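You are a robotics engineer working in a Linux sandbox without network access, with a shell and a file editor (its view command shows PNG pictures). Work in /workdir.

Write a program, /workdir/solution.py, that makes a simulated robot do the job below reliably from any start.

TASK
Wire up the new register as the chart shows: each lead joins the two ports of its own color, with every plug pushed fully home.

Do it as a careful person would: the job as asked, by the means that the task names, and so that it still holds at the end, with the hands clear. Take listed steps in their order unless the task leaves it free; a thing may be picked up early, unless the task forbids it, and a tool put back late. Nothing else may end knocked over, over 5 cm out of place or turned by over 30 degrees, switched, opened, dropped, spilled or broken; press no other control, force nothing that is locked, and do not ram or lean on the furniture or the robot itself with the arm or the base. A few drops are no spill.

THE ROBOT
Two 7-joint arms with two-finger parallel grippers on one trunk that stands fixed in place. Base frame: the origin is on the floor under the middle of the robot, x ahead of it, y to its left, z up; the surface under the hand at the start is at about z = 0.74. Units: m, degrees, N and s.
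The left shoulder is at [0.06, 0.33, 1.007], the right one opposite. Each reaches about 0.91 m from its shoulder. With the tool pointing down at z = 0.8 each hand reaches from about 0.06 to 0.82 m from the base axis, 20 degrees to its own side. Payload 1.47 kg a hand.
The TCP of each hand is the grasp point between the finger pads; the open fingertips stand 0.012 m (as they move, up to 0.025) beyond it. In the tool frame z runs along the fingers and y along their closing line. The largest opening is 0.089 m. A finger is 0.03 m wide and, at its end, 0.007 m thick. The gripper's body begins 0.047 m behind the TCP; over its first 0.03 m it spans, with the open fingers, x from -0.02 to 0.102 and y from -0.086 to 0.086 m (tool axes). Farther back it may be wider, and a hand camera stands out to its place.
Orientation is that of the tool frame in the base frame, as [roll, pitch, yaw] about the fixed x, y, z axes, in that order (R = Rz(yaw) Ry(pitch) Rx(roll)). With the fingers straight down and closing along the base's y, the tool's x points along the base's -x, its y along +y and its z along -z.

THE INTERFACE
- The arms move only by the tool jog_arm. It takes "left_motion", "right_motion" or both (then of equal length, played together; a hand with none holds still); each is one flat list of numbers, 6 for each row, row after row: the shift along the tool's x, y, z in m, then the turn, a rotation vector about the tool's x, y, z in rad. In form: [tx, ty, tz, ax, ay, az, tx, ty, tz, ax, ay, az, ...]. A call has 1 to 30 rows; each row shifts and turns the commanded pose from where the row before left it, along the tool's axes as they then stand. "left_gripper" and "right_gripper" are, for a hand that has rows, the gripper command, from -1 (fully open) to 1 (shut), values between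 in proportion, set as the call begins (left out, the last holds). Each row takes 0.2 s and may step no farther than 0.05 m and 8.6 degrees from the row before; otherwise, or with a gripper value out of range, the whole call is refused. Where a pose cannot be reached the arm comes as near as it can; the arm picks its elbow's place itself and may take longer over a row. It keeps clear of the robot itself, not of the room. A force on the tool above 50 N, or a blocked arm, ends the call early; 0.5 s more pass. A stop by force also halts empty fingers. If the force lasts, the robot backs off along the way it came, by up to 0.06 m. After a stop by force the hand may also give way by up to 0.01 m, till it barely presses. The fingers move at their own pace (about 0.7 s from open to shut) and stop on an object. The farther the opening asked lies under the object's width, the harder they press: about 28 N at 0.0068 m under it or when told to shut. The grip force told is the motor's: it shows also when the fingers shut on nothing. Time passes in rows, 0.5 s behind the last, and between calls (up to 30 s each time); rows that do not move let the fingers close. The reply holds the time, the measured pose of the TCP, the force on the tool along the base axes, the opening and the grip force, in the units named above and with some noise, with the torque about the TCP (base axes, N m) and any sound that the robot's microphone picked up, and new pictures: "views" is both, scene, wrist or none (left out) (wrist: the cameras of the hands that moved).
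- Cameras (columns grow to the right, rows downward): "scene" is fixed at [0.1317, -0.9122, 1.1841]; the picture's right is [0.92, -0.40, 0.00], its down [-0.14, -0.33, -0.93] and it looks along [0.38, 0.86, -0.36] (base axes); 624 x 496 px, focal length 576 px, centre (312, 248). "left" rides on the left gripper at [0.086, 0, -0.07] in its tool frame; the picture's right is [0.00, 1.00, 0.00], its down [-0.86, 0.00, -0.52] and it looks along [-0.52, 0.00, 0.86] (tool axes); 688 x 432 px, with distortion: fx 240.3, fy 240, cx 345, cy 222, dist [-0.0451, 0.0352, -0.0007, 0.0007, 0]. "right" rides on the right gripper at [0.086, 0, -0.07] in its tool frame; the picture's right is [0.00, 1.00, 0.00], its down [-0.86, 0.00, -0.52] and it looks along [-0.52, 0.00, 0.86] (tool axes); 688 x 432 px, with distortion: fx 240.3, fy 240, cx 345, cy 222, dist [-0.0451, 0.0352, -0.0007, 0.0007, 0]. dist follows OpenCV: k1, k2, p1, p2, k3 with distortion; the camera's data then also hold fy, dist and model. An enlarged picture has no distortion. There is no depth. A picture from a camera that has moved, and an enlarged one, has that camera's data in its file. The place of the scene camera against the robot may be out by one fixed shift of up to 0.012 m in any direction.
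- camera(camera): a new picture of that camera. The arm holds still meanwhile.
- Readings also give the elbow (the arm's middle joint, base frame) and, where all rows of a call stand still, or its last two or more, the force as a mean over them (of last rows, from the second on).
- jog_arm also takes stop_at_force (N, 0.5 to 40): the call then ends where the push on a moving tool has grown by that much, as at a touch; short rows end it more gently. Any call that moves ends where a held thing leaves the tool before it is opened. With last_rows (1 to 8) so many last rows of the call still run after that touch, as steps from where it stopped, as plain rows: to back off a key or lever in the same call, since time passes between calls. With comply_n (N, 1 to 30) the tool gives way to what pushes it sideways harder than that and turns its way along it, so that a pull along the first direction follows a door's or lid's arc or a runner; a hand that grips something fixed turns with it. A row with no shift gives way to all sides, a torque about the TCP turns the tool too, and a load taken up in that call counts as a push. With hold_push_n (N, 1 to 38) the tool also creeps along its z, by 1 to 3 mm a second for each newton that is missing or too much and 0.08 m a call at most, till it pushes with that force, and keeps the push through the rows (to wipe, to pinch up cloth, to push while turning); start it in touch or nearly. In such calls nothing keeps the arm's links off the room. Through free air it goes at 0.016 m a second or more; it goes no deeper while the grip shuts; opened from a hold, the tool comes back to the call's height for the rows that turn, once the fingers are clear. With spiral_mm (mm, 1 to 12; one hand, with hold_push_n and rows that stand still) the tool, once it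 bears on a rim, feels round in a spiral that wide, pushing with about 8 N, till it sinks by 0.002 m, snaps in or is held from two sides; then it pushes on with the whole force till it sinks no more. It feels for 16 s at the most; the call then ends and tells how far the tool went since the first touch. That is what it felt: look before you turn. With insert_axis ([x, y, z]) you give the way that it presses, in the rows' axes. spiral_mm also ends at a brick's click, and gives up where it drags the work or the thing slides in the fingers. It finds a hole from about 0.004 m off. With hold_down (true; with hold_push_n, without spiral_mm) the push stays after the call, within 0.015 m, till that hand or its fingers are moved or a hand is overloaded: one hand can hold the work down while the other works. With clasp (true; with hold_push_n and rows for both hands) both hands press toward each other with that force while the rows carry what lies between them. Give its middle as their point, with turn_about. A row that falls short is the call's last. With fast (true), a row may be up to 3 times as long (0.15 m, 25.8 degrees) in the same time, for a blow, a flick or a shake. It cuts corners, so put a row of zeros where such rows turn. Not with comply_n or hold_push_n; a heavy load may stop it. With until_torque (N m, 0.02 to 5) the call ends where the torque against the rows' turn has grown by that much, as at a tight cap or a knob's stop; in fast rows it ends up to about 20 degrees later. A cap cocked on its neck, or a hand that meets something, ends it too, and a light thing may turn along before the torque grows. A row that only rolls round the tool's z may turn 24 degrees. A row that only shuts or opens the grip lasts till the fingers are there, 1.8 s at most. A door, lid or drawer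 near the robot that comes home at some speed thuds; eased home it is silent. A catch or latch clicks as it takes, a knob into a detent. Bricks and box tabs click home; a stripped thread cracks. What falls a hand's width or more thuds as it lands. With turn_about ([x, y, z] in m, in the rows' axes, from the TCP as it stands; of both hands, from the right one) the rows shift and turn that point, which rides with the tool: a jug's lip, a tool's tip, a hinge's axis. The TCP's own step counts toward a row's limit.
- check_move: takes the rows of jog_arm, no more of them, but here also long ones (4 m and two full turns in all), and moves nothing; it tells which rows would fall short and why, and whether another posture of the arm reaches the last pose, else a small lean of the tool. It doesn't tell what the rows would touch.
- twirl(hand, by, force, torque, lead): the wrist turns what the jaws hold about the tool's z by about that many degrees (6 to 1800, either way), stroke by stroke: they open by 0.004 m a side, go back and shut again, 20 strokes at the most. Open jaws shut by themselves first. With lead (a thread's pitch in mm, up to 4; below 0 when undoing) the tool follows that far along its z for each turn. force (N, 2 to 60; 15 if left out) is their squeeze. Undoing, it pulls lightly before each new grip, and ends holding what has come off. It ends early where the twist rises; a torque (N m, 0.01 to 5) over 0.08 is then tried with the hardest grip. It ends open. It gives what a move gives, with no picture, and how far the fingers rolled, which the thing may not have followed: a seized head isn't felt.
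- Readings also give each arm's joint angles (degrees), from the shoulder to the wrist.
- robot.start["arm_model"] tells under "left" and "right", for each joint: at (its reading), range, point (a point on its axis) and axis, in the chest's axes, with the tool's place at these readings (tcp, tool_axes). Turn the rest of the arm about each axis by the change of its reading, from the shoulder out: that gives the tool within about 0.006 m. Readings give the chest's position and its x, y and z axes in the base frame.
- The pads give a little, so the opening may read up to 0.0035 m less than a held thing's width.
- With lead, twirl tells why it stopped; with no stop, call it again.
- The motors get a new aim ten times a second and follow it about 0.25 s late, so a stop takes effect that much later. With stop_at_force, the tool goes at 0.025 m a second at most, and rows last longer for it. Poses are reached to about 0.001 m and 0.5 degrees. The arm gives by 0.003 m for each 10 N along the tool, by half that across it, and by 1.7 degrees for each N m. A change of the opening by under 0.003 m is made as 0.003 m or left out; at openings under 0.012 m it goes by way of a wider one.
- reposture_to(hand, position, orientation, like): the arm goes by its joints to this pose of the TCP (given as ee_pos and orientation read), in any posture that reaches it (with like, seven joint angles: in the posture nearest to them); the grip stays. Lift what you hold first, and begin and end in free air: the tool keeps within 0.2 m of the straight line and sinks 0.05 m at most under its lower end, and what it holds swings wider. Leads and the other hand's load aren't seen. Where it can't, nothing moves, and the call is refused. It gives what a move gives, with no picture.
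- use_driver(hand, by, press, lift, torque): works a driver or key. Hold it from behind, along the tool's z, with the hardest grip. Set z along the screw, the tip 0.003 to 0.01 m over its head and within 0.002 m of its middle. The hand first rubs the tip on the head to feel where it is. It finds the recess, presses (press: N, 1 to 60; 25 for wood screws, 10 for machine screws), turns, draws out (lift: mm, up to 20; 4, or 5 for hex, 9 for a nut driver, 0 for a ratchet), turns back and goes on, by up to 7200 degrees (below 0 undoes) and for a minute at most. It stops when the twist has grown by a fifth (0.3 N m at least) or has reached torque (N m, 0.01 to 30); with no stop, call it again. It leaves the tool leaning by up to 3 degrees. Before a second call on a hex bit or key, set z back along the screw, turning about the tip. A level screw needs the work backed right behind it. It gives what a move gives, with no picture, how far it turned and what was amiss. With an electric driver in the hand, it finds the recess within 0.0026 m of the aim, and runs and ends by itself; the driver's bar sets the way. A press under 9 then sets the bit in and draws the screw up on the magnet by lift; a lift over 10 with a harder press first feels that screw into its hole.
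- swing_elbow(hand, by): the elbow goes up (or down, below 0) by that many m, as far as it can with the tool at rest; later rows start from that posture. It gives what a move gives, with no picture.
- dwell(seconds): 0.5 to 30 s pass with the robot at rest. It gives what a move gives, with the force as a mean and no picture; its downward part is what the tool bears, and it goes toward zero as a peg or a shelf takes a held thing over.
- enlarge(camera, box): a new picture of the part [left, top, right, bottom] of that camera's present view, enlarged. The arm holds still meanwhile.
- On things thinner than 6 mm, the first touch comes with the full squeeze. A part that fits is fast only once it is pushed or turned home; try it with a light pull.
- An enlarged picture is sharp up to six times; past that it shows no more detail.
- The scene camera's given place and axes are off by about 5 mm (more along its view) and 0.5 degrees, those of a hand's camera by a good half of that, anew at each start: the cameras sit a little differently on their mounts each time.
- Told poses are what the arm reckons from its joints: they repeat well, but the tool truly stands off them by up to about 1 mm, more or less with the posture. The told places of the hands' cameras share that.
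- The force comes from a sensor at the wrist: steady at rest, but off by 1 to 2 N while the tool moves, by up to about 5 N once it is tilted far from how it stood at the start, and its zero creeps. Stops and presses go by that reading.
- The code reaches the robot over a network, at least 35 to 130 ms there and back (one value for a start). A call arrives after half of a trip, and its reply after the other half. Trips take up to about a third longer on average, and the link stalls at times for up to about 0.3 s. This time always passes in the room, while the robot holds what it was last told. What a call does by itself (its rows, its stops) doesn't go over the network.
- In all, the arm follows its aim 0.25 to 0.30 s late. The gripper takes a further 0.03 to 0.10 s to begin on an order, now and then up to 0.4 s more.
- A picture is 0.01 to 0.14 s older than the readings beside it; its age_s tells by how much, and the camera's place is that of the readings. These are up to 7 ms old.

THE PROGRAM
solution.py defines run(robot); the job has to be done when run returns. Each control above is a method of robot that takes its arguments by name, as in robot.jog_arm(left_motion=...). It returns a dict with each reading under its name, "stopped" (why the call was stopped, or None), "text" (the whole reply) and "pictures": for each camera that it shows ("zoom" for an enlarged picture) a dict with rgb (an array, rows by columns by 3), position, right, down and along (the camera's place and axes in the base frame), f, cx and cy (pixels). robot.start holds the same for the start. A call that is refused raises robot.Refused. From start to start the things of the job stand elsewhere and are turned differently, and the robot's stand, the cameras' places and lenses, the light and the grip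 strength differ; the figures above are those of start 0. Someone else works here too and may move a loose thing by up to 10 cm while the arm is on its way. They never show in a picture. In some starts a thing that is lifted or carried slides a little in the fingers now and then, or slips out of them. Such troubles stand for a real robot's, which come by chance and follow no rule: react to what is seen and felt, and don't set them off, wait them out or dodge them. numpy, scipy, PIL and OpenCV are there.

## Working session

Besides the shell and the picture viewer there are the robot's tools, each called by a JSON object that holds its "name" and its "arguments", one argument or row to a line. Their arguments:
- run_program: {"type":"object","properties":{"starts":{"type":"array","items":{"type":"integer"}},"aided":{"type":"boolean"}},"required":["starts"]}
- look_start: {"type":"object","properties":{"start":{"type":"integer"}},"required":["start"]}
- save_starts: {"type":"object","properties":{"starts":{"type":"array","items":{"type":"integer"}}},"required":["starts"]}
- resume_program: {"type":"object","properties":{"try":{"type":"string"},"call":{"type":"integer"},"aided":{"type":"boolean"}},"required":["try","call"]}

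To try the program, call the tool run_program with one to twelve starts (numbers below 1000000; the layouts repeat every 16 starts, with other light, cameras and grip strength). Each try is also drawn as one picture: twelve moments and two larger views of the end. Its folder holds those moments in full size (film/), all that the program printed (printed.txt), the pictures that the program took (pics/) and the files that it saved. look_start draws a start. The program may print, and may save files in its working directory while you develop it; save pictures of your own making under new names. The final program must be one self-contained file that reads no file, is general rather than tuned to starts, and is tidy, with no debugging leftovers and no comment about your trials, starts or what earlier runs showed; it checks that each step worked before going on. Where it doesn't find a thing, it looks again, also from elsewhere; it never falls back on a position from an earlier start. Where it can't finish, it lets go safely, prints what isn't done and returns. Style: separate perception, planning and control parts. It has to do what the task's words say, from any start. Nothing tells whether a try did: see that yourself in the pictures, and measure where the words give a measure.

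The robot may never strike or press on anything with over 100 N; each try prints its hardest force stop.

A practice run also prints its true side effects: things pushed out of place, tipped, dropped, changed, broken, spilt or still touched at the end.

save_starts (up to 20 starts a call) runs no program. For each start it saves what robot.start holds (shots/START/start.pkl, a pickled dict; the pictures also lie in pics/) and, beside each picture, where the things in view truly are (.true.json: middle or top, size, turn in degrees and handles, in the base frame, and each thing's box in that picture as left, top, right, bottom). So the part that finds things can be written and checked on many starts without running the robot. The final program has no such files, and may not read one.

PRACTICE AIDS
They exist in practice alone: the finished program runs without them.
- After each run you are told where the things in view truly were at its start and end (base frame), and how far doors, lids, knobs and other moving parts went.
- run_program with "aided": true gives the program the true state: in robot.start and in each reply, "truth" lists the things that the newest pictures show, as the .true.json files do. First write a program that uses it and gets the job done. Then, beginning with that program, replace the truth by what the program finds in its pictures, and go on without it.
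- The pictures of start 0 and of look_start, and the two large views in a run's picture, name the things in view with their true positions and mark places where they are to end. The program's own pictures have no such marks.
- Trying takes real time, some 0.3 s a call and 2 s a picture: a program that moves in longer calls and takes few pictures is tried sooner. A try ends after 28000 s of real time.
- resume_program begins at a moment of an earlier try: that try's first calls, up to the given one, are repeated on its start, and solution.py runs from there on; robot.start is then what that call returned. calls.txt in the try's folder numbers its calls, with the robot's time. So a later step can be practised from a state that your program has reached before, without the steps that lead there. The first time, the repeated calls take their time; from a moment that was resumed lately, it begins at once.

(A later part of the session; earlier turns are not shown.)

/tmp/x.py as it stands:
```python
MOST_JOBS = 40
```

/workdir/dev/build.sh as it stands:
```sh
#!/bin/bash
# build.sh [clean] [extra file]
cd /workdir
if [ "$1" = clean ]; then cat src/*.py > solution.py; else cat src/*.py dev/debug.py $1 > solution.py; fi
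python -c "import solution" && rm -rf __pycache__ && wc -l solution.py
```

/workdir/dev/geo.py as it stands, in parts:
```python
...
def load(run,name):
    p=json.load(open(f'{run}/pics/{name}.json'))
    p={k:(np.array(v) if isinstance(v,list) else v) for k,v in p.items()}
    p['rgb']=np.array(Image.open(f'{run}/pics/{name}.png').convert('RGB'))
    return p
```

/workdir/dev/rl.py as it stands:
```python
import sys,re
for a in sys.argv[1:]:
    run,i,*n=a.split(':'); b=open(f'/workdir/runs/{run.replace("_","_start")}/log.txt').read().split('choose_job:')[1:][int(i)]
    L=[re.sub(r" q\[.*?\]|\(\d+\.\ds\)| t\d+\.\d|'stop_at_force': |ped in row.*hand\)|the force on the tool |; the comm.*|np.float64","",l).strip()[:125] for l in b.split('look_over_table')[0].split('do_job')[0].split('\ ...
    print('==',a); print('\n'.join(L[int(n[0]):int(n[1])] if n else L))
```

```bash
cd /workdir && grep -n "press_to_bottom\|check \|loose_plugs" runs/051_start163/log.txt | cut -c1-200 | head -40; cat runs/051_start163/truth.txt | cut -c1-900; cp -r src old/src_v15
```

```text
2:   #2 check every row is in reach 0.2s
13:press_to_bottom: True white left res 22 moved 0.8
17:   #15 check every row is in reach 0.2s
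26:press_to_bottom: True blue left res 22 moved 0.8
30:   #26 check every row is in reach 0.1s
42:press_to_bottom: True red left res 22 moved 0.6
47:   #41 check every row is in reach 0.2s
56:press_to_bottom: True yellow right res 22 moved 0.0
60:   #52 check every row is in reach 0.1s
69:press_to_bottom: True orange right res 22 moved 0.0
73:   #63 check every row is in reach 0.2s
83:press_to_bottom: True green right res 22 moved 0.3
87:   #75 check every row is in reach 0.1s
97:press_to_bottom: True yellow right res 22 moved 0.3
101:   #87 check every row is in reach 0.1s
111:press_to_bottom: True orange right res 22 moved 0.7
115:   #99 check every row is in reach 0.1s
124:press_to_bottom: True green right res 22 moved 0.3
128:   #110 check every row is in reach 0.1s
137:press_to_bottom: True red right res 22 moved 0.2
141:   #121 check every row is in reach 0.1s
150:press_to_bottom: True blue right res 22 moved 2.4
154:   #132 check every row is in reach 0.1s
163:press_to_bottom: True white right res 22 moved 0.2
146 left [('white', [0.684, -0.09, 0.776], 90.0, 91), ('white', [0.684, 0.225, 0.776], -90.0, 91), ('blue', [0.683, 0.135, 0.776], -90.0, 91), ('blue', [0.683, -0.134, 0.776], -90.0, 91), ('red', [0.683, -0.178, 0.776], -90.0, 91), ('red', [0.683, 0.018, 0.775], -90.0, 92), ('green', [0.683, -0.222, 0.776], -90.0, 91), ('green', [0.683, -0.405, 0.775], -90.0, 91), ('orange', [0.685, -0.515, 0.776], -90.0, 91), ('orange', [0.685, -0.266, 0.776], -90.0, 91)]
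147 right [('white', [0.684, -0.09, 0.776], 90.0, 91), ('white', [0.684, 0.225, 0.776], -90.0, 91), ('blue', [0.683, 0.135, 0.776], -90.0, 91), ('blue', [0.683, -0.134, 0.776], -90.0, 91), ('red', [0.683, -0.178, 0.776], -90.0, 91), ('red', [0.683, 0.018, 0.775], -90.0, 92), ('green', [0.683, -0.222, 0.776], -90.0, 91), ('green', [0.683, -0.405, 0.775], -90.0, 91), ('orange', [0.685, -0.515, 0.776], -90.0, 91), ('orange', [0.685, -0.266, 0.776], -90.0, 91)]
```

View /workdir/runs/051_start163/film.png

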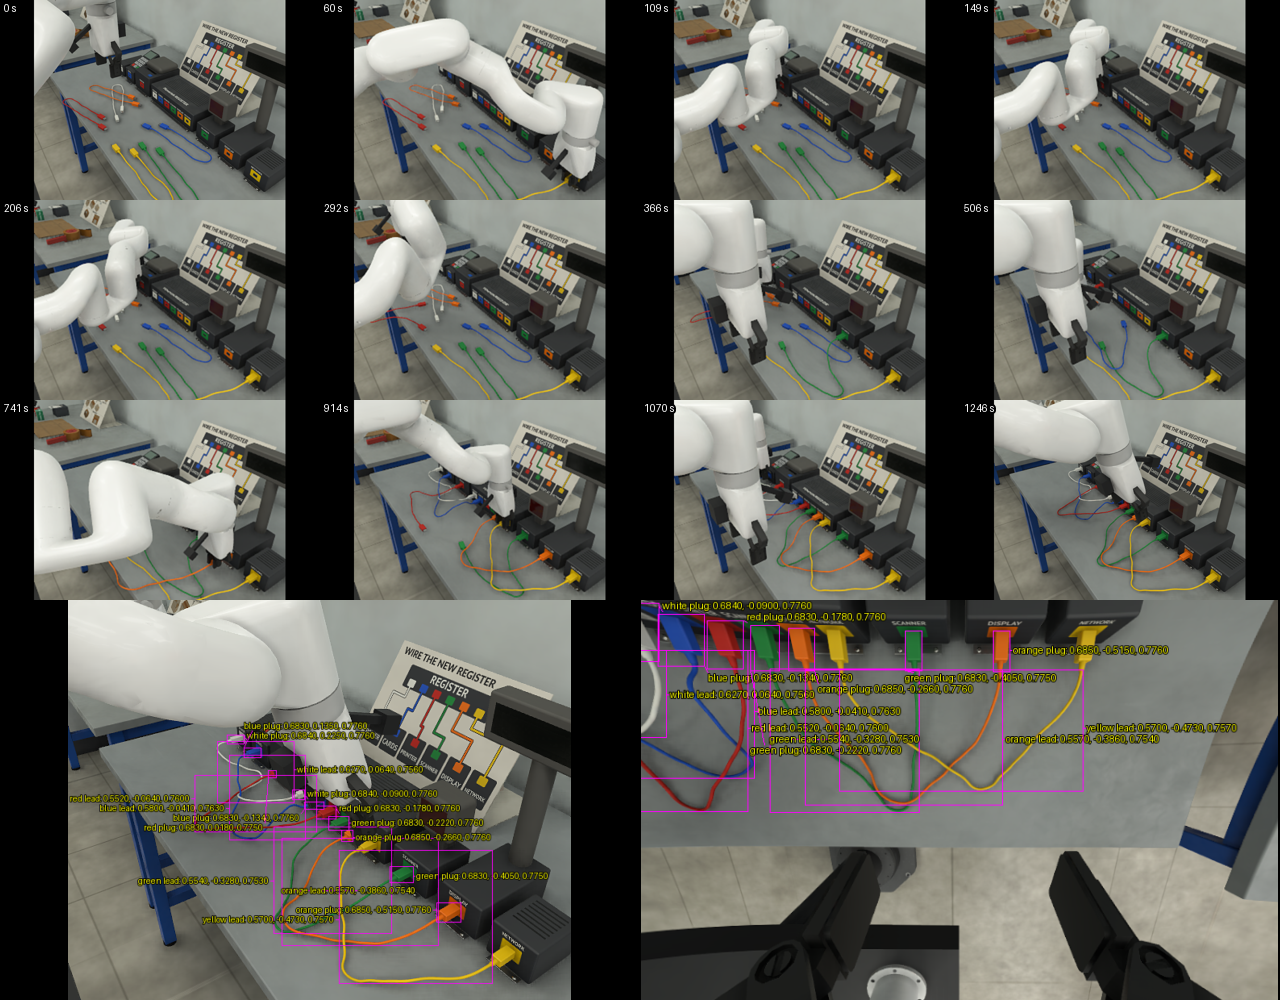

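```bash
cd /workdir && python dev/rl.py 048_163:1 | cut -c1-150 | head -44; python dev/rl.py 048_163:1 | grep "measure_\|push_home\|held_truth" | cut -c1-150 | tail -20;  python dev/rl.py 048_163:4 | grep "measure_\|push_home\|held_truth\|take_hold" | cut -c1-150
```

```text
== 048_163:1
right red[460.0, -63.0]h-76 body[459.0, -59.0] t5 e0 c0.00 -> Insertion [683.0, 18.0]h-0 turns 104 76 cost 0.49
#43 jog17 L [318.9, 499.3, 1007.2] [179.9, 0.0, 0.1] F[-0.3, -0.1, 0.0] w88.7 R [458.2, -57.4, 831.6] [-180.0, 4.9, 103.6] F[
look_at_grip: red[461.0, -63.0]h-75 obs 0.00 moved [0.2, 1.3, 0.0] [0.0, 0.0, 1.4]
#45 jog2 R [460.0, -56.5, 806.3] [-180.0, 4.9, 105.0] F[0.2, -1.0, -0.2] w27.5 {'right_gripper': (0.371)}
#46 jog1 R [459.4, -56.8, 766.8] [179.7, 5.3, 105.3] F[-0.2, -0.3, 0.1] w27.5 {4.0}
#47 jog2 R [459.4, -56.8, 766.8] [179.7, 5.3, 105.3] F[-0.2, -0.3, 0.1] w18.0 {'right_gripper': 1.0}
measure_held_plug: [0.6, -0.3, 0.2] [-0.0, 0.6, 0.0]
held_truth: [([0.461, -0.063, 0.746], 90, [0.74, 0.751])]
take_hold: entry 0 w 0.018 z 0.7668 [-4.7, -0.0, 21.8] [180.0, -5.0, 180.0]
#49 jog2 R [459.3, -57.0, 831.2] [179.7, 5.3, 105.3] F[-0.9, -0.3, -0.9] w18.0 {6.0}
#50 jog14 R [638.4, 18.4, 796.4] [180.0, 4.7, 180.0] F[-0.1, -0.5, -0.3] w18.0 {6.0}
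measure_held_plug: [0.3, 0.2, 0.1] [-0.0, 0.4, -0.0]
held_truth: [([0.644, 0.018, 0.775], 89, [0.769, 0.781])]
measure_port: [0.5, -0.0, 0.0] [0.0, 0.0, 0.0] at [700.0, 18.0, 775.7] [0.0, 0.0, -0.1]
#52 jog1 R [661.3, 17.4, 799.0] [179.8, 5.5, -179.9] F[0.0, 0.1, -0.7] w18.0 {4.0}
#53 jog1 R [661.7, 16.9, 798.6] [-180.0, 5.7, -180.0] F[-0.3, -0.1, -0.6] w18.0 {4.0}
#54 jog1 R [661.6, 17.0, 798.6] [-180.0, 5.7, -180.0] F[-0.3, -0.1, -0.5] w18.0
#55 jog1 R [662.4, 16.4, 798.4] [179.7, 5.2, 179.4] F[-0.1, -0.3, -0.8] w18.0
#56 jog1 R [663.5, 15.8, 798.6] [180.0, 5.7, 179.5] F[-0.1, -0.4, -0.8] w18.0
#57 jog1 R [663.5, 15.7, 798.5] [180.0, 5.7, 179.5] F[-0.3, -0.5, -0.7] w18.0
#58 jog1 R [664.3, 15.1, 797.3] [180.0, 5.6, 179.5] F[-0.5, -0.1, -0.5] w18.0
#59 jog1 R [665.0, 14.6, 798.4] [-180.0, 5.7, 179.5] F[-0.6, 0.0, -0.6] w18.0
#60 jog1 R [665.8, 15.4, 798.1] [179.3, 5.5, 179.4] F[-0.1, -0.5, -0.7] w18.0
#61 jog1 R [665.8, 15.4, 798.1] [179.3, 5.5, 179.4] F[-0.3, -0.4, -0.5] w18.0
#62 jog1 R [665.8, 15.4, 798.1] [179.3, 5.5, 179.4] F[-0.1, -0.1, -0.7] w18.0
#63 jog1 R [666.5, 15.0, 798.4] [179.6, 6.0, 179.4] F[-0.2, -0.4, -0.3] w18.0
#64 jog1 R [666.4, 15.0, 798.3] [179.6, 6.0, 179.4] F[-0.1, -0.4, -0.3] w18.0
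#65 jog1 R [666.6, 13.5, 798.3] [179.6, 6.0, 179.4] F[-0.2, -0.7, -0.5] w18.0
#66 jog1 R [666.7, 13.5, 798.3] [179.6, 6.0, 179.4] F[-0.2, -0.5, -0.7] w18.0
#67 jog1 R [666.6, 13.5, 798.3] [179.6, 6.0, 179.4] F[-0.2, -0.6, -0.7] w18.0
#68 jog1 R [667.4, 14.3, 796.9] [179.6, 6.0, 179.4] F[-0.2, -0.5, -0.6] w18.0
#69 jog1 R [667.3, 14.3, 797.0] [179.6, 6.0, 179.4] F[-0.3, -0.5, -0.6] w18.0
#70 jog1 R [667.3, 14.3, 797.1] [179.6, 6.0, 179.4] F[-0.2, -0.5, -0.7] w18.0
#71 jog1 R [667.3, 14.3, 797.1] [179.6, 6.0, 179.4] F[-0.1, -0.4, -0.7] w18.0
#72 jog1 R [667.4, 14.4, 798.1] [179.7, 5.9, 179.4] F[-0.3, 0.0, -0.5] w18.0
#73 jog1 R [667.4, 14.3, 797.8] [179.6, 5.9, 179.4] F[-0.2, -0.7, -0.8] w18.0
#74 jog1 R [668.3, 13.7, 798.0] [179.3, 5.5, 179.4] F[-0.1, -0.6, -0.8] w18.0
#75 jog1 R [668.4, 13.4, 798.0] [179.3, 5.4, 179.5] F[-2.3, -0.3, -0.5] w18.0
#76 jog1 R [668.4, 13.4, 798.0] [179.4, 5.5, 179.3] F[-3.3, 0.3, -0.9] w18.0
#77 jog1 R [668.4, 13.4, 797.9] [179.5, 5.5, 179.2] F[-3.8, 0.0, -0.5] w18.0
#78 jog1 R [668.4, 12.2, 797.8] [179.5, 5.5, 179.3] F[-3.9, 0.4, -0.1] w18.0
#79 jog1 R [668.3, 12.2, 797.8] [179.7, 5.7, 179.5] F[-5.3, 0.1, 0.0] w18.0
#80 jog1 R [668.5, 12.0, 798.0] [179.6, 5.3, 179.8] F[-6.9, 0.4, 0.5] w18.0
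measure_held_plug: [-0.2, 0.4, 0.2] [-0.0, 0.7, 0.0]
held_truth: [([0.647, 0.017, 0.776], 90, [0.771, 0.782])]
measure_port: [-0.3, -0.0, 0.0] [0.0, 0.0, 0.0] at [699.7, 17.9, 775.7] [0.0, 0.0, -0.1]
push_home: False red tip [0.1, -10.7, 0.8]
measure_held_plug: [0.1, -0.1, 0.1] [-0.0, 0.5, 0.0]
held_truth: [([0.646, 0.017, 0.775], 90, [0.77, 0.781])]
measure_port: [0.2, -0.1, 0.0] [0.0, 0.0, 0.0] at [700.0, 17.8, 775.7] [0.0, 0.0, -0.1]
push_home: False red tip [-0.8, -2.5, -0.2]
measure_held_plug: [0.2, 0.2, 0.1] [-0.0, 0.3, -0.0]
held_truth: [([0.645, 0.019, 0.776], 90, [0.77, 0.781])]
measure_port: [0.2, 0.1, 0.0] [0.0, 0.0, 0.0] at [700.2, 17.9, 775.7] [0.0, 0.0, -0.1]
push_home: False red tip [-0.6, -3.9, -0.6]
measure_held_plug: [0.3, 0.5, 0.1] [-0.0, 0.5, -0.0]
held_truth: [([0.645, 0.018, 0.775], 90, [0.77, 0.781])]
measure_port: [-0.4, 0.2, 0.0] [0.0, 0.0, 0.0] at [699.8, 18.1, 775.7] [0.0, 0.0, -0.1]
push_home: False red tip [0.7, -11.0, 0.8]
measure_held_plug: [-2.5, 0.1, 0.6] [-0.0, 2.4, -0.0]
held_truth: [([0.646, 0.016, 0.775], 90, [0.769, 0.781])]
measure_port: [-1.5, 0.1, 0.0] [0.0, 0.0, 0.0] at [698.3, 18.2, 775.7] [0.0, 0.0, -0.1]
push_home: False red tip [-0.8, -4.3, 0.9]
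measure_held_plug: [0.8, 0.2, 0.1] [-0.0, 0.3, 0.0]
held_truth: [([0.499, 0.018, 0.746], 89, [0.74, 0.752])]
take_hold: entry 20 w 0.018 z 0.7674 [-4.6, 0.0, 22.4] [180.0, -5.0, 180.0]
measure_held_plug: [1.2, -0.2, 0.0] [-0.0, -0.0, -0.0]
held_truth: [([0.642, 0.019, 0.776], 89, [0.769, 0.782])]
measure_port: [4.5, -1.0, 0.0] [0.0, 0.0, 0.0] at [702.8, 17.2, 775.7] [0.0, 0.0, -0.1]
push_home: True red tip [8.5, -0.3, -0.6]
```

```bash
cd /workdir && grep -n "#42 \|#41 \|#50 " runs/048_start163/log.txt | cut -c1-260; grep -n "jog2 R \[63" runs/048_start163/log.txt | cut -c1-200 | head -5; sed -n 28,46p runs/051_start163/log.txt | cut -c1-190; python - <<'EOF'
import pickle,numpy as np
st=pickle.load(open('/workdir/shots/0/start.pkl','rb'))
m=st['arm_model']['right']
for k,v in m.items(): print(k,np.round(v,3).tolist())
EOF
grep -h "fall short" runs/04[78]*/log.txt | cut -c1-200 | shuf -n 8 --random-source=/bin/ls
```

```text
56:   #41 camera {'camera': 'right'} [(432, 688, 3)]
59:   #42 check every row is in reach 4.9s
72:   #50 t102.4 jog14 R [638.4, 18.4, 796.4] [180.0, 4.7, 180.0] F[-0.1, -0.5, -0.3] w18.0 q[175.0, -70.0, -113.0, 71.0, -68.0, 74.0, -120.0] {'stop_at_force': 6.0}  
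   #25 t1076.6 jog1 L [666.2, 135.2, 830.1] [-180.0, 5.0, 179.8] F[0.4, -0.1, 0.0] w27.9 {'stop_at_force': 12.0}  
press_again: blue True (0.0s)
   #26 check every row is in reach 0.1s
   #27 t1079.7 jog8 L [668.1, 17.1, 861.2] [-180.0, 5.1, 180.0] F[0.3, -0.1, 0.0] w27.9 q[17.0, 47.0, 17.0, 69.0, -17.0, 62.0, -144.0] R [319.8, -499.9, 1007.7] [-179.8, 0.3, -0.2] F[-0.1, -
   #28 t1081.5 jog2 L [668.4, 18.8, 828.2] [-180.0, 5.1, 180.0] F[0.4, -0.2, 0.2] w27.9 q[17.0, 49.0, 16.0, 71.0, -17.0, 58.0, -144.0] {'left_gripper': np.float64(0.371)}  
   #29 t1083.5 jog1 L [667.9, 17.8, 794.3] [-180.0, 5.1, 180.0] F[0.4, -0.1, 0.3] w27.9 {'stop_at_force': 4.0}  
   #30 t1085.5 jog2 L [667.8, 17.6, 793.9] [-179.9, 5.3, 180.0] F[2.7, -2.0, 1.5] w18.0 q[17.0, 51.0, 16.0, 73.0, -18.0, 54.0, -143.0] {'left_gripper': 1.0}  
   #31 t1086.2 jog1 L [667.9, 17.5, 794.1] [179.9, 4.9, 179.9] F[-9.2, 1.8, 6.3] w18.0   
   #32 t1087.0 jog1 L [668.3, 17.3, 794.1] [179.7, 4.3, 179.9] F[-20.9, 5.3, 10.5] w18.0   
   #33 t1087.8 jog1 L [668.2, 17.1, 793.8] [179.6, 4.0, 179.8] F[-21.9, 5.2, 8.8] w18.0   
   #34 t1088.6 jog1 L [668.4, 17.1, 793.9] [179.6, 3.7, 179.8] F[-25.3, 5.0, 8.4] w18.0   
   #35 t1089.4 jog1 L [668.6, 17.1, 793.9] [179.6, 3.2, 179.7] F[-30.1, 5.9, 9.3] w18.0   
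   #36 t1090.2 jog1 L [668.4, 17.5, 793.3] [-179.9, 4.5, 179.7] F[0.3, -4.3, -2.3] w18.0   
   #37 t1091.0 jog1 L [668.4, 17.4, 793.3] [180.0, 4.6, 179.7] F[-2.3, -1.9, -0.8] w18.0   
press_to_bottom: True red left res 22 moved 0.6
   #38 t1092.2 jog2 L [671.2, 19.0, 796.0] [-179.7, 5.0, 179.8] F[0.3, -0.1, 0.2] w27.9 q[17.0, 52.0, 16.0, 71.0, -18.0, 55.0, -144.0] {'left_gripper': 0.371}  
   #39 t1094.2 jog1 L [668.1, 18.9, 831.4] [-179.7, 5.0, 179.8] F[0.6, 0.2, 0.0] w27.9 {'stop_at_force': 12.0}  
press_again: red True (0.1s)
   #40 t1100.6 jog29 L [501.6, 71.5, 1009.7] [-179.9, -16.0, 0.2] F[0.5, -0.2, 0.0] w88.7 q[19.0, -3.0, 14.0, 118.0, -10.0, 53.0, 39.0] R [500.3, -467.1, 1009.4] [179.9, -16.1, -0.1] F[0.1, 
at [74.12, -41.93, -42.72, 126.68, -27.05, 87.1, -138.86]
range [[-175.0, 175.0], [-116.0, 118.0], [-175.0, 175.0], [-3.0, 181.0], [-175.0, 175.0], [-95.0, 178.0], [-175.0, 175.0]]
point [[0.06, -0.33, 0.0], [0.06, -0.33, 0.0], [0.006, -0.518, 0.218], [0.048, -0.5, 0.244], [0.332, -0.3, 0.295], [0.332, -0.3, 0.295], [0.389, -0.25, 0.198]]
axis [[0.0, 0.0, 1.0], [-0.962, 0.274, 0.0], [-0.183, -0.643, 0.744], [-0.569, 0.686, 0.453], [0.752, 0.657, -0.051], [-0.658, 0.753, -0.001], [0.001, -0.001, -1.0]]
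   #371 check left hand would fall short: row 9, 10 (row 9: the arm is stretched; short by 0.01 m and 0.0 degrees; another posture of the arm reaches the last pose) 1.2s
   #439 check left hand would fall short: row 18 (row 18: joint 7 at its end (1 is at the shoulder); short by 0.019 m and 2.0 degrees; another posture of the arm reaches the last pose) 1.1s
   #141 check right hand would fall short: row 6, 7, 8, 9, 14, 15, 16, 17, 18 (row 6: joint 7 at its end (1 is at the shoulder); short by 0.039 m and 0.0 degrees; no clear posture reac 3.7sTraceback (most recent call last):
  File "<stdin>", line 4, in <module>
    return _wrapfunc(a, 'round', decimals=decimals, out=out)
    return _wrapit(obj, method, *args, **kwds)
    result = getattr(arr, method)(*args, **kwds)
numpy._core._exceptions._UFuncOutputCastingError: Cannot cast ufunc 'multiply' output from dtype('float64') to dtype('bool') with casting rule 'same_kind'
```

```bash
cd /workdir && dev/build.sh /tmp/x.py
```

```text
2264 solution.py
```

{"name": "run_program", "arguments": {
  "starts": [161,164,171,172,189,177,180,187,188,205],
  "aided": true
}}

```text
start 161: the program ran to its end; ended at 1235 s after 678 calls; force stops 0; side effects: none; picture: runs/052_start161/film.png
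truly, at the start (base frame, m): white lead middle [0.457, 0.227, 0.743]; white plug middle [0.429, 0.061, 0.746], turned 177.0 degrees; white plug middle [0.471, 0.112, 0.746], turned 177.0 degrees; blue lead middle [0.455, -0.395, 0.743]; blue plug middle [0.541, -0.253, 0.745], turned -37.0 degrees; blue plug middle [0.542, -0.316, 0.745], turned -38.0 degrees; red lead middle [0.363, 0.145, 0.743]; red plug middle [0.334, -0.021, 0.745], turned 176.0 degrees; red plug middle [0.377, 0.03, 0.745], turned 176.0 degrees; green lead middle [0.538, -0.255, 0.745]; green plug middle [0.478, -0.102, 0.745], turned 21.0 degrees; green plug middle [0.534, -0.138, 0.745], turned 21.0 degrees; orange lead middle [0.52, 0.154, 0.743]; orange plug middle [0.509, -0.016, 0.747], turned -178.0 degrees; orange plug middle [0.546, 0.039, 0.747], turned -178.0 degrees; yellow lead middle [0.373, -0.365, 0.744]
truly, at the end (base frame, m): white lead middle [0.473, 0.174, 0.754]; white plug middle [0.584, 0.01, 0.776], turned -90.0 degrees; white plug middle [0.584, 0.325, 0.776], turned -90.0 degrees; blue lead middle [0.461, 0.087, 0.757]; blue plug middle [0.583, 0.235, 0.776], turned -90.0 degrees; blue plug middle [0.583, -0.034, 0.776], turned -90.0 degrees; red lead middle [0.453, 0.038, 0.755]; red plug middle [0.583, -0.078, 0.776], turned -90.0 degrees; red plug middle [0.583, 0.118, 0.776], turned -90.0 degrees; green lead middle [0.474, -0.202, 0.758]; green plug middle [0.583, -0.305, 0.776], turned -90.0 degrees; green plug middle [0.583, -0.122, 0.776], turned -90.0 degrees; orange lead middle [0.463, -0.298, 0.752]; orange plug middle [0.585, -0.415, 0.776], turned -90.0 degrees; orange plug middle [0.585, -0.166, 0.776], turned -90.0 degrees; yellow lead middle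 [0.472, -0.354, 0.752]
blue lead: the plug did not go in; looking again.
All leads are plugged in and pressed home.
clock 1234.3 calls 678

start 164: the program ran to its end; ended at 1345 s after 739 calls; force stops 0; side effects: none; picture: runs/052_start164/film.png
truly, at the start (base frame, m): white lead middle [0.348, 0.159, 0.753]; white plug middle [0.43, 0.02, 0.746], turned -85.0 degrees; white plug middle [0.429, 0.075, 0.746], turned 102.0 degrees; blue lead middle [0.458, -0.337, 0.743]; blue plug middle [0.496, -0.173, 0.745], turned -18.0 degrees; blue plug middle [0.515, -0.236, 0.745], turned -20.0 degrees; red lead middle [0.269, 0.195, 0.724]; red plug middle [0.346, 0.033, 0.745], turned -155.0 degrees; red plug middle [0.334, 0.138, 0.746], turned -162.0 degrees; green lead middle [0.401, -0.342, 0.743]; green plug middle [0.372, -0.176, 0.745], turned 4.0 degrees; green plug middle [0.415, -0.227, 0.745], turned 3.0 degrees; orange lead middle [0.48, 0.094, 0.743]; orange plug middle [0.501, -0.076, 0.747], turned -167.0 degrees; orange plug middle [0.527, -0.014, 0.747], turned -167.0 degrees; yellow lead middle [0.282, -0.411, 0.736]
truly, at the end (base frame, m): white lead middle [0.472, 0.176, 0.76]; white plug middle [0.584, 0.01, 0.777], turned -90.0 degrees; white plug middle [0.584, 0.325, 0.776], turned -30.0 degrees; blue lead middle [0.462, 0.088, 0.756]; blue plug middle [0.583, 0.235, 0.776], turned -90.0 degrees; blue plug middle [0.583, -0.034, 0.776], turned -90.0 degrees; red lead middle [0.456, 0.039, 0.751]; red plug middle [0.583, -0.078, 0.776], turned -90.0 degrees; red plug middle [0.583, 0.118, 0.775], turned -90.0 degrees; green lead middle [0.497, -0.178, 0.762]; green plug middle [0.583, -0.122, 0.776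], turned 90.0 degrees; green plug middle [0.583, -0.305, 0.776], turned -90.0 degrees; orange lead middle [0.471, -0.27, 0.753]; orange plug middle [0.585, -0.166, 0.776], turned -90.0 degrees; orange plug middle [0.585, -0.415, 0.776], turned -90.0 degrees; yellow lead middle [0.47, -0.372, 0.756]
blue lead: the plug lies on its side; looking again.
blue lead: there is no room for the fingers; looking again.
blue lead: the fingers did not get a clean hold; looking again.
white lead: the plug did not go in; looking again.
All leads are plugged in and pressed home.
clock 1344.3 calls 739

start 171: the program ran to its end; ended at 1382 s after 761 calls; force stops 0; side effects: none; picture: runs/052_start171/film.png
truly, at the start (base frame, m): white lead middle [0.375, 0.254, 0.743]; white plug middle [0.372, 0.085, 0.746], turned -175.0 degrees; white plug middle [0.406, 0.142, 0.746], turned -175.0 degrees; blue lead middle [0.479, -0.367, 0.743]; blue plug middle [0.458, -0.201, 0.745], turned 1.0 degrees; blue plug middle [0.498, -0.251, 0.745], turned 1.0 degrees; red lead middle [0.312, 0.075, 0.743]; red plug middle [0.283, -0.091, 0.745], turned 176.0 degrees; red plug middle [0.326, -0.04, 0.745], turned 176.0 degrees; green lead middle [0.455, -0.233, 0.743]; green plug middle [0.436, -0.065, 0.745], turned 1.0 degrees; green plug middle [0.476, -0.119, 0.745], turned 1.0 degrees; orange lead middle [0.468, 0.203, 0.743]; orange plug middle [0.456, 0.033, 0.747], turned -178.0 degrees; orange plug middle [0.493, 0.088, 0.747], turned -178.0 degrees; yellow lead middle [0.313, -0.335, 0.743]
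truly, at the end (base frame, m): white lead middle [0.42, 0.223, 0.757]; white plug middle [0.534, 0.06, 0.776], turned -90.0 degrees; white plug middle [0.534, 0.375, 0.776], turned -90.0 degrees; blue lead middle [0.427, 0.125, 0.764]; blue plug middle [0.533, 0.285, 0.776], turned -90.0 degrees; blue plug middle [0.533, 0.016, 0.775], turned -90.0 degrees; red lead middle [0.408, 0.092, 0.77]; red plug middle [0.533, -0.028, 0.776], turned -90.0 degrees; red plug middle [0.533, 0.168, 0.775], turned -90.0 degrees; green lead middle [0.407, -0.173, 0.756]; green plug middle [0.533, -0.072, 0.776], turned -90.0 degrees; green plug middle [0.533, -0.255, 0.776], turned -90.0 degrees; orange lead middle [0.407, -0.23, 0.754]; orange plug middle [0.535, -0.365, 0.776], turned -90.0 degrees; orange plug middle [0.535, -0.116, 0.776], turned -90.0 degrees; yellow lead middle [0.421, -0.308, 0.758]
orange lead: it was held back on the way; looking again.
green lead: it is no longer where it lay; looking again.
green lead: it is no longer where it lay; looking again.
green lead: it is no longer where it lay; looking again.
green lead: it is no longer where it lay; looking again.
green lead: it is no longer where it lay; looking again.
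green lead: it is no longer where it lay; looking again.
All leads are plugged in and pressed home.
clock 1381.3 calls 761

start 172: the program ran to its end; ended at 1466 s after 765 calls; force stops 0; side effects: none; picture: runs/052_start172/film.png
truly, at the start (base frame, m): white lead middle [0.35, 0.121, 0.743]; white plug middle [0.34, -0.048, 0.746], turned -177.0 degrees; white plug middle [0.376, 0.008, 0.746], turned -177.0 degrees; blue lead middle [0.412, -0.325, 0.744]; blue plug middle [0.454, -0.159, 0.745], turned -24.0 degrees; blue plug middle [0.47, -0.231, 0.745], turned -8.0 degrees; red lead middle [0.291, 0.16, 0.743]; red plug middle [0.275, -0.008, 0.745], turned -179.0 degrees; red plug middle [0.314, 0.046, 0.745], turned -179.0 degrees; green lead middle [0.386, -0.34, 0.744]; green plug middle [0.367, -0.172, 0.745], turned -2.0 degrees; green plug middle [0.404, -0.227, 0.746], turned -2.0 degrees; orange lead middle [0.494, 0.134, 0.743]; orange plug middle [0.446, -0.027, 0.747], turned 163.0 degrees; orange plug middle [0.499, 0.014, 0.747], turned 163.0 degrees; yellow lead middle [0.254, -0.307, 0.742]
truly, at the end (base frame, m): white lead middle [0.422, 0.178, 0.757]; white plug middle [0.534, 0.01, 0.776], turned -90.0 degrees; white plug middle [0.534, 0.325, 0.776], turned -90.0 degrees; blue lead middle [0.446, 0.043, 0.761]; blue plug middle [0.533, 0.235, 0.776], turned -90.0 degrees; blue plug middle [0.533, -0.034, 0.775], turned -90.0 degrees; red lead middle [0.403, 0.016, 0.753]; red plug middle [0.533, -0.078, 0.776], turned -90.0 degrees; red plug middle [0.533, 0.118, 0.776], turned -90.0 degrees; green lead middle [0.447, -0.17, 0.758]; green plug middle [0.533, -0.122, 0.776], turned 90.0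 degrees; green plug middle [0.533, -0.305, 0.776], turned -91.0 degrees; orange lead middle [0.407, -0.285, 0.753]; orange plug middle [0.535, -0.415, 0.776], turned -90.0 degrees; orange plug middle [0.535, -0.166, 0.776], turned -90.0 degrees; yellow lead middle [0.42, -0.372, 0.756]
green lead: it was held back on the way; looking again.
green lead: the fingers did not get a clean hold; looking again.
green lead: it was held back on the way; looking again.
green lead: it was held back on the way; looking again.
green lead: the plug lies on its side; looking again.
green lead: it was held back on the way; looking again.
All leads are plugged in and pressed home.
clock 1465.6 calls 765

start 189: the program ran to its end; ended at 1185 s after 673 calls; force stops 0; side effects: none; picture: runs/052_start189/film.png
truly, at the start (base frame, m): white lead middle [0.395, 0.21, 0.743]; white plug middle [0.351, 0.047, 0.746], turned 171.0 degrees; white plug middle [0.398, 0.094, 0.746], turned 171.0 degrees; blue lead middle [0.41, -0.247, 0.744]; blue plug middle [0.477, -0.094, 0.746], turned -31.0 degrees; blue plug middle [0.489, -0.159, 0.746], turned -30.0 degrees; red lead middle [0.327, 0.306, 0.743]; red plug middle [0.31, 0.138, 0.745], turned 180.0 degrees; red plug middle [0.349, 0.192, 0.745], turned 180.0 degrees; green lead middle [0.426, -0.174, 0.743]; green plug middle [0.351, -0.024, 0.745], turned 21.0 degrees; green plug middle [0.407, -0.059, 0.745], turned 22.0 degrees; orange lead middle [0.437, 0.188, 0.743]; orange plug middle [0.429, 0.02, 0.747], turned -156.0 degrees; orange plug middle [0.443, 0.085, 0.747], turned -156.0 degrees; yellow lead middle [0.262, -0.241, 0.743]
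truly, at the end (base frame, m): white lead middle [0.448, 0.26, 0.76]; white plug middle [0.534, 0.425, 0.776], turned -90.0 degrees; white plug middle [0.534, 0.11, 0.776], turned -90.0 degrees; blue lead middle [0.411, 0.188, 0.756]; blue plug middle [0.533, 0.335, 0.776], turned -90.0 degrees; blue plug middle [0.533, 0.066, 0.775], turned -90.0 degrees; red lead middle [0.408, 0.153, 0.756]; red plug middle [0.533, 0.022, 0.776], turned -90.0 degrees; red plug middle [0.533, 0.218, 0.776], turned -90.0 degrees; green lead middle [0.428, -0.07, 0.765]; green plug middle [0.533, -0.022, 0.776], turned 90.0 degrees; green plug middle [0.533, -0.205, 0.776], turned -90.0 degrees; orange lead middle [0.413, -0.168, 0.755]; orange plug middle [0.535, -0.315, 0.776], turned -90.0 degrees; orange plug middle [0.535, -0.066, 0.776], turned -90.0 degrees; yellow lead middle [0.42, -0.272, 0.756]
All leads are plugged in and pressed home.
clock 1185.2 calls 673

start 177: the program ran to its end; ended at 1087 s after 630 calls; force stops 0; side effects: none; picture: runs/052_start177/film.png
truly, at the start (base frame, m): white lead middle [0.457, 0.227, 0.743]; white plug middle [0.429, 0.061, 0.746], turned 177.0 degrees; white plug middle [0.471, 0.112, 0.746], turned 177.0 degrees; blue lead middle [0.455, -0.395, 0.743]; blue plug middle [0.541, -0.253, 0.745], turned -37.0 degrees; blue plug middle [0.542, -0.316, 0.745], turned -38.0 degrees; red lead middle [0.363, 0.145, 0.743]; red plug middle [0.334, -0.021, 0.745], turned 176.0 degrees; red plug middle [0.377, 0.03, 0.745], turned 176.0 degrees; green lead middle [0.538, -0.255, 0.745]; green plug middle [0.478, -0.102, 0.745], turned 21.0 degrees; green plug middle [0.534, -0.138, 0.745], turned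 21.0 degrees; orange lead middle [0.52, 0.154, 0.743]; orange plug middle [0.509, -0.016, 0.747], turned -178.0 degrees; orange plug middle [0.546, 0.039, 0.747], turned -178.0 degrees; yellow lead middle [0.373, -0.365, 0.744]
truly, at the end (base frame, m): white lead middle [0.471, 0.175, 0.755]; white plug middle [0.584, 0.01, 0.776], turned -90.0 degrees; white plug middle [0.584, 0.325, 0.776], turned -90.0 degrees; blue lead middle [0.461, 0.09, 0.756]; blue plug middle [0.583, 0.235, 0.776], turned -90.0 degrees; blue plug middle [0.583, -0.034, 0.776], turned -90.0 degrees; red lead middle [0.453, 0.038, 0.753]; red plug middle [0.583, -0.078, 0.776], turned -90.0 degrees; red plug middle [0.583, 0.118, 0.776], turned -90.0 degrees; green lead middle [0.519, -0.307, 0.748]; green plug middle [0.583, -0.305, 0.776], turned -90.0 degrees; green plug middle [0.534, -0.141, 0.745], turned 9.0 degrees; orange lead middle [0.464, -0.298, 0.756]; orange plug middle [0.585, -0.415, 0.776], turned -90.0 degrees; orange plug middle [0.585, -0.166, 0.776], turned -90.0 degrees; yellow lead middle [0.469, -0.363, 0.754]
blue lead: a finger came down on something; looking again.
blue lead: a finger came down on something; looking again.
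Not done: the green lead is not plugged in at both ends.
clock 1086.7 calls 630

start 180: the program ran to its end; ended at 1793 s after 1068 calls; force stops 0; side effects: none; picture: runs/052_start180/film.png
truly, at the start (base frame, m): white lead middle [0.348, 0.159, 0.753]; white plug middle [0.43, 0.02, 0.746], turned -85.0 degrees; white plug middle [0.429, 0.075, 0.746], turned 102.0 degrees; blue lead middle [0.458, -0.337, 0.743]; blue plug middle [0.496, -0.173, 0.745], turned -18.0 degrees; blue plug middle [0.515, -0.236, 0.745], turned -20.0 degrees; red lead middle [0.269, 0.195, 0.724]; red plug middle [0.346, 0.033, 0.745], turned -155.0 degrees; red plug middle [0.334, 0.138, 0.746], turned -162.0 degrees; green lead middle [0.401, -0.342, 0.743]; green plug middle [0.372, -0.176, 0.745], turned 4.0 degrees; green plug middle [0.415, -0.227, 0.745], turned 3.0 degrees; orange lead middle [0.48, 0.094, 0.743]; orange plug middle [0.501, -0.076, 0.747], turned -167.0 degrees; orange plug middle [0.527, -0.014, 0.747], turned -167.0 degrees; yellow lead middle [0.282, -0.411, 0.736]
truly, at the end (base frame, m): white lead middle [0.47, 0.167, 0.758]; white plug middle [0.584, 0.01, 0.776], turned -90.0 degrees; white plug middle [0.584, 0.325, 0.776], turned -31.0 degrees; blue lead middle [0.488, 0.072, 0.775]; blue plug middle [0.583, 0.235, 0.776], turned -90.0 degrees; blue plug middle [0.583, -0.034, 0.776], turned -90.0 degrees; red lead middle [0.496, 0.035, 0.761]; red plug middle [0.583, 0.118, 0.776], turned -90.0 degrees; red plug middle [0.583, -0.078, 0.776], turned -90.0 degrees; green lead middle [0.475, -0.209, 0.765]; green plug middle [0.583, -0.122, 0.776], turned -90.0 degrees; green plug middle [0.583, -0.305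, 0.775], turned -90.0 degrees; orange lead middle [0.458, -0.277, 0.753]; orange plug middle [0.585, -0.415, 0.776], turned -91.0 degrees; orange plug middle [0.585, -0.166, 0.775], turned -90.0 degrees; yellow lead middle [0.472, -0.377, 0.761]
red lead: the fingers did not get a clean hold; looking again.
blue lead: the plug lies on its side; looking again.
blue lead: it was held back on the way; looking again.
blue lead: it is no longer where it lay; looking again.
blue lead: it is no longer where it lay; looking again.
blue lead: it is no longer where it lay; looking again.
blue lead: it is no longer where it lay; looking again.
blue lead: it is no longer where it lay; looking again.
blue lead: it is no longer where it lay; looking again.
blue lead: it is no longer where it lay; looking again.
blue lead: it is no longer where it lay; looking again.
blue lead: it is no longer where it lay; looking again.
green lead: it is no longer where it lay; looking again.
blue lead: it is no longer where it lay; looking again.
green lead: it was held back on the way; looking again.
blue lead: the plug lies on its side; looking again.
blue lead: the other hand did not get hold of it; looking again.
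blue lead: the fingers did not get a clean hold; looking again.
green lead: the fingers did not get a clean hold; looking again.
green lead: a finger came down on something; looking again.
blue lead: the fingers did not get a clean hold; looking again.
green lead: a finger came down on something; looking again.
green lead: the plug lies on its side; looking again.
Not done: the green lead is plugged in, but could not be pressed home once more; the orange lead is plugged in, but could not be pressed home once more.
clock 1792.7 calls 1068

start 187: the program ran to its end; ended at 1268 s after 736 calls; force stops 0; side effects: none; picture: runs/052_start187/film.png
truly, at the start (base frame, m): white lead middle [0.375, 0.254, 0.743]; white plug middle [0.372, 0.085, 0.746], turned -175.0 degrees; white plug middle [0.406, 0.142, 0.746], turned -175.0 degrees; blue lead middle [0.479, -0.367, 0.743]; blue plug middle [0.458, -0.201, 0.745], turned 1.0 degrees; blue plug middle [0.498, -0.251, 0.745], turned 1.0 degrees; red lead middle [0.312, 0.075, 0.743]; red plug middle [0.283, -0.091, 0.745], turned 176.0 degrees; red plug middle [0.326, -0.04, 0.745], turned 176.0 degrees; green lead middle [0.455, -0.233, 0.743]; green plug middle [0.436, -0.065, 0.745], turned 1.0 degrees; green plug middle [0.476, -0.119, 0.745], turned 1.0 degrees; orange lead middle [0.468, 0.203, 0.743]; orange plug middle [0.456, 0.033, 0.747], turned -178.0 degrees; orange plug middle [0.493, 0.088, 0.747], turned -178.0 degrees; yellow lead middle [0.313, -0.335, 0.743]
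truly, at the end (base frame, m): white lead middle [0.421, 0.223, 0.756]; white plug middle [0.534, 0.06, 0.776], turned -90.0 degrees; white plug middle [0.534, 0.375, 0.776], turned -90.0 degrees; blue lead middle [0.43, 0.109, 0.756]; blue plug middle [0.534, 0.285, 0.776], turned -90.0 degrees; blue plug middle [0.533, 0.016, 0.775], turned -90.0 degrees; red lead middle [0.407, 0.1, 0.755]; red plug middle [0.533, -0.028, 0.776], turned -90.0 degrees; red plug middle [0.533, 0.168, 0.775], turned -90.0 degrees; green lead middle [0.423, -0.118, 0.755]; green plug middle [0.533, -0.072, 0.776], turned -90.0 degrees; green plug middle [0.533, -0.255, 0.776], turned -90.0 degrees; orange lead middle [0.407, -0.229, 0.753]; orange plug middle [0.535, -0.365, 0.775], turned -90.0 degrees; orange plug middle [0.535, -0.116, 0.776], turned -90.0 degrees; yellow lead middle [0.42, -0.323, 0.757]
blue lead: the fingers did not get a clean hold; looking again.
blue lead: the fingers did not get a clean hold; looking again.
All leads are plugged in and pressed home.
clock 1268.1 calls 736

start 188: the program ran to its end; ended at 1392 s after 841 calls; force stops 0; side effects: none; picture: runs/052_start188/film.png
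truly, at the start (base frame, m): white lead middle [0.35, 0.121, 0.743]; white plug middle [0.34, -0.048, 0.746], turned -177.0 degrees; white plug middle [0.376, 0.008, 0.746], turned -177.0 degrees; blue lead middle [0.413, -0.325, 0.744]; blue plug middle [0.454, -0.158, 0.745], turned -24.0 degrees; blue plug middle [0.47, -0.231, 0.745], turned -8.0 degrees; red lead middle [0.291, 0.16, 0.743]; red plug middle [0.275, -0.008, 0.745], turned -179.0 degrees; red plug middle [0.314, 0.046, 0.745], turned -179.0 degrees; green lead middle [0.386, -0.34, 0.744]; green plug middle [0.367, -0.172, 0.745], turned -2.0 degrees; green plug middle [0.404, -0.227, 0.746], turned -2.0 degrees; orange lead middle [0.494, 0.134, 0.743]; orange plug middle [0.446, -0.027, 0.747], turned 163.0 degrees; orange plug middle [0.499, 0.014, 0.747], turned 164.0 degrees; yellow lead middle [0.254, -0.307, 0.742]
truly, at the end (base frame, m): white lead middle [0.42, 0.164, 0.756]; white plug middle [0.534, 0.01, 0.776], turned -90.0 degrees; white plug middle [0.534, 0.325, 0.776], turned -90.0 degrees; blue lead middle [0.415, 0.11, 0.758]; blue plug middle [0.533, 0.235, 0.776], turned -90.0 degrees; blue plug middle [0.533, -0.034, 0.776], turned -90.0 degrees; red lead middle [0.404, 0.039, 0.752]; red plug middle [0.533, -0.078, 0.775], turned -90.0 degrees; red plug middle [0.533, 0.118, 0.775], turned -90.0 degrees; green lead middle [0.47, -0.395, 0.773]; green plug middle [0.489, -0.504, 0.751], turned 47.0 degrees; green plug middle [0.533, -0.305, 0.776], turned -90.0 degrees; orange lead middle [0.407, -0.283, 0.753]; orange plug middle [0.534, -0.414, 0.775], turned -93.0 degrees; orange plug middle [0.535, -0.166, 0.776], turned -90.0 degrees; yellow lead middle [0.427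, -0.364, 0.754]
green lead: there is no room for the fingers; looking again.
green lead: there is no room for the fingers; looking again.
green lead: there is no room for the fingers; looking again.
green lead: there is no room for the fingers; looking again.
green lead: there is no room for the fingers; looking again.
green lead: there is no room for the fingers; looking again.
green lead: there is no room for the fingers; looking again.
green lead: there is no room for the fingers; looking again.
green lead: the fingers were held back; looking again.
green lead: there is no room for the fingers; looking again.
green lead: there is no room for the fingers; looking again.
green lead: there is no room for the fingers; looking again.
green lead: there is no room for the fingers; looking again.
green lead: there is no room for the fingers; looking again.
green lead: there is no room for the fingers; looking again.
green lead: there is no room for the fingers; looking again.
green lead: there is no room for the fingers; looking again.
green lead: there is no room for the fingers; looking again.
green lead: there is no room for the fingers; looking again.
green lead: there is no room for the fingers; looking again.
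green lead: there is no room for the fingers; looking again.
green lead: there is no room for the fingers; looking again.
green lead: there is no room for the fingers; looking again.
green lead: there is no room for the fingers; looking again.
green lead: there is no room for the fingers; looking again.
green lead: there is no room for the fingers; looking again.
green lead: there is no room for the fingers; looking again.
Not done: the green lead is not plugged in at both ends.
clock 1391.5 calls 841

start 205: the program ran to its end; ended at 2316 s after 1509 calls; force stops 0; side effects: none; picture: runs/052_start205/film.png
truly, at the start (base frame, m): white lead middle [0.395, 0.21, 0.743]; white plug middle [0.351, 0.047, 0.746], turned 171.0 degrees; white plug middle [0.398, 0.094, 0.746], turned 171.0 degrees; blue lead middle [0.41, -0.247, 0.744]; blue plug middle [0.477, -0.094, 0.746], turned -31.0 degrees; blue plug middle [0.489, -0.159, 0.746], turned -30.0 degrees; red lead middle [0.327, 0.306, 0.743]; red plug middle [0.31, 0.138, 0.745], turned 180.0 degrees; red plug middle [0.349, 0.192, 0.745], turned 180.0 degrees; green lead middle [0.426, -0.174, 0.743]; green plug middle [0.351, -0.024, 0.745], turned 21.0 degrees; green plug middle [0.407, -0.059, 0.745], turned 22.0 degrees; orange lead middle [0.437, 0.188, 0.743]; orange plug middle [0.429, 0.02, 0.747], turned -156.0 degrees; orange plug middle [0.443, 0.085, 0.747], turned -156.0 degrees; yellow lead middle [0.262, -0.241, 0.743]
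truly, at the end (base frame, m): white lead middle [0.424, 0.281, 0.755]; white plug middle [0.534, 0.11, 0.776], turned -90.0 degrees; white plug middle [0.534, 0.425, 0.776], turned -90.0 degrees; blue lead middle [0.467, 0.138, 0.764]; blue plug middle [0.534, 0.335, 0.776], turned -90.0 degrees; blue plug middle [0.533, 0.066, 0.776], turned -90.0 degrees; red lead middle [0.404, 0.138, 0.752]; red plug middle [0.533, 0.022, 0.776], turned -90.0 degrees; red plug middle [0.533, 0.218, 0.775], turned -90.0 degrees; green lead middle [0.495, -0.058, 0.76]; green plug middle [0.533, -0.205, 0.776], turned -90.0 degrees; green plug middle [0.516, -0.122, 0.745], turned -163.0 degrees; orange lead middle [0.414, -0.168, 0.754]; orange plug middle [0.535, -0.315, 0.776], turned -90.0 degrees; orange plug middle [0.535, -0.066, 0.776], turned -90.0 degrees; yellow lead middle [0.42, -0.272, 0.756]
blue lead: the fingers did not get a clean hold; looking again.
blue lead: it was held back on the way; looking again.
blue lead: it was held back on the way; looking again.
blue lead: it was held back on the way; looking again.
green lead: the plug lies on its side; looking again.
green lead: a finger came down on something; looking again.
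green lead: there is no room for the fingers; looking again.
green lead: a finger came down on something; looking again.
green lead: there is no room for the fingers; looking again.
green lead: it is no longer where it lay; looking again.
green lead: it is no longer where it lay; looking again.
green lead: it is no longer where it lay; looking again.
green lead: there is no room for the fingers; looking again.
green lead: there is no room for the fingers; looking again.
green lead: it is no longer where it lay; looking again.
green lead: it is no longer where it lay; looking again.
green lead: it is no longer where it lay; looking again.
green lead: it is no longer where it lay; looking again.
green lead: there is no room for the fingers; looking again.
green lead: it is no longer where it lay; looking again.
green lead: there is no room for the fingers; looking again.
green lead: it is no longer where it lay; looking again.
green lead: it is no longer where it lay; looking again.
green lead: it is no longer where it lay; looking again.
green lead: it is no longer where it lay; looking again.
green lead: it is no longer where it lay; looking again.
green lead: it is no longer where it lay; looking again.
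Not done: the green lead is not plugged in at both ends.
clock 2315.3 calls 1509
```

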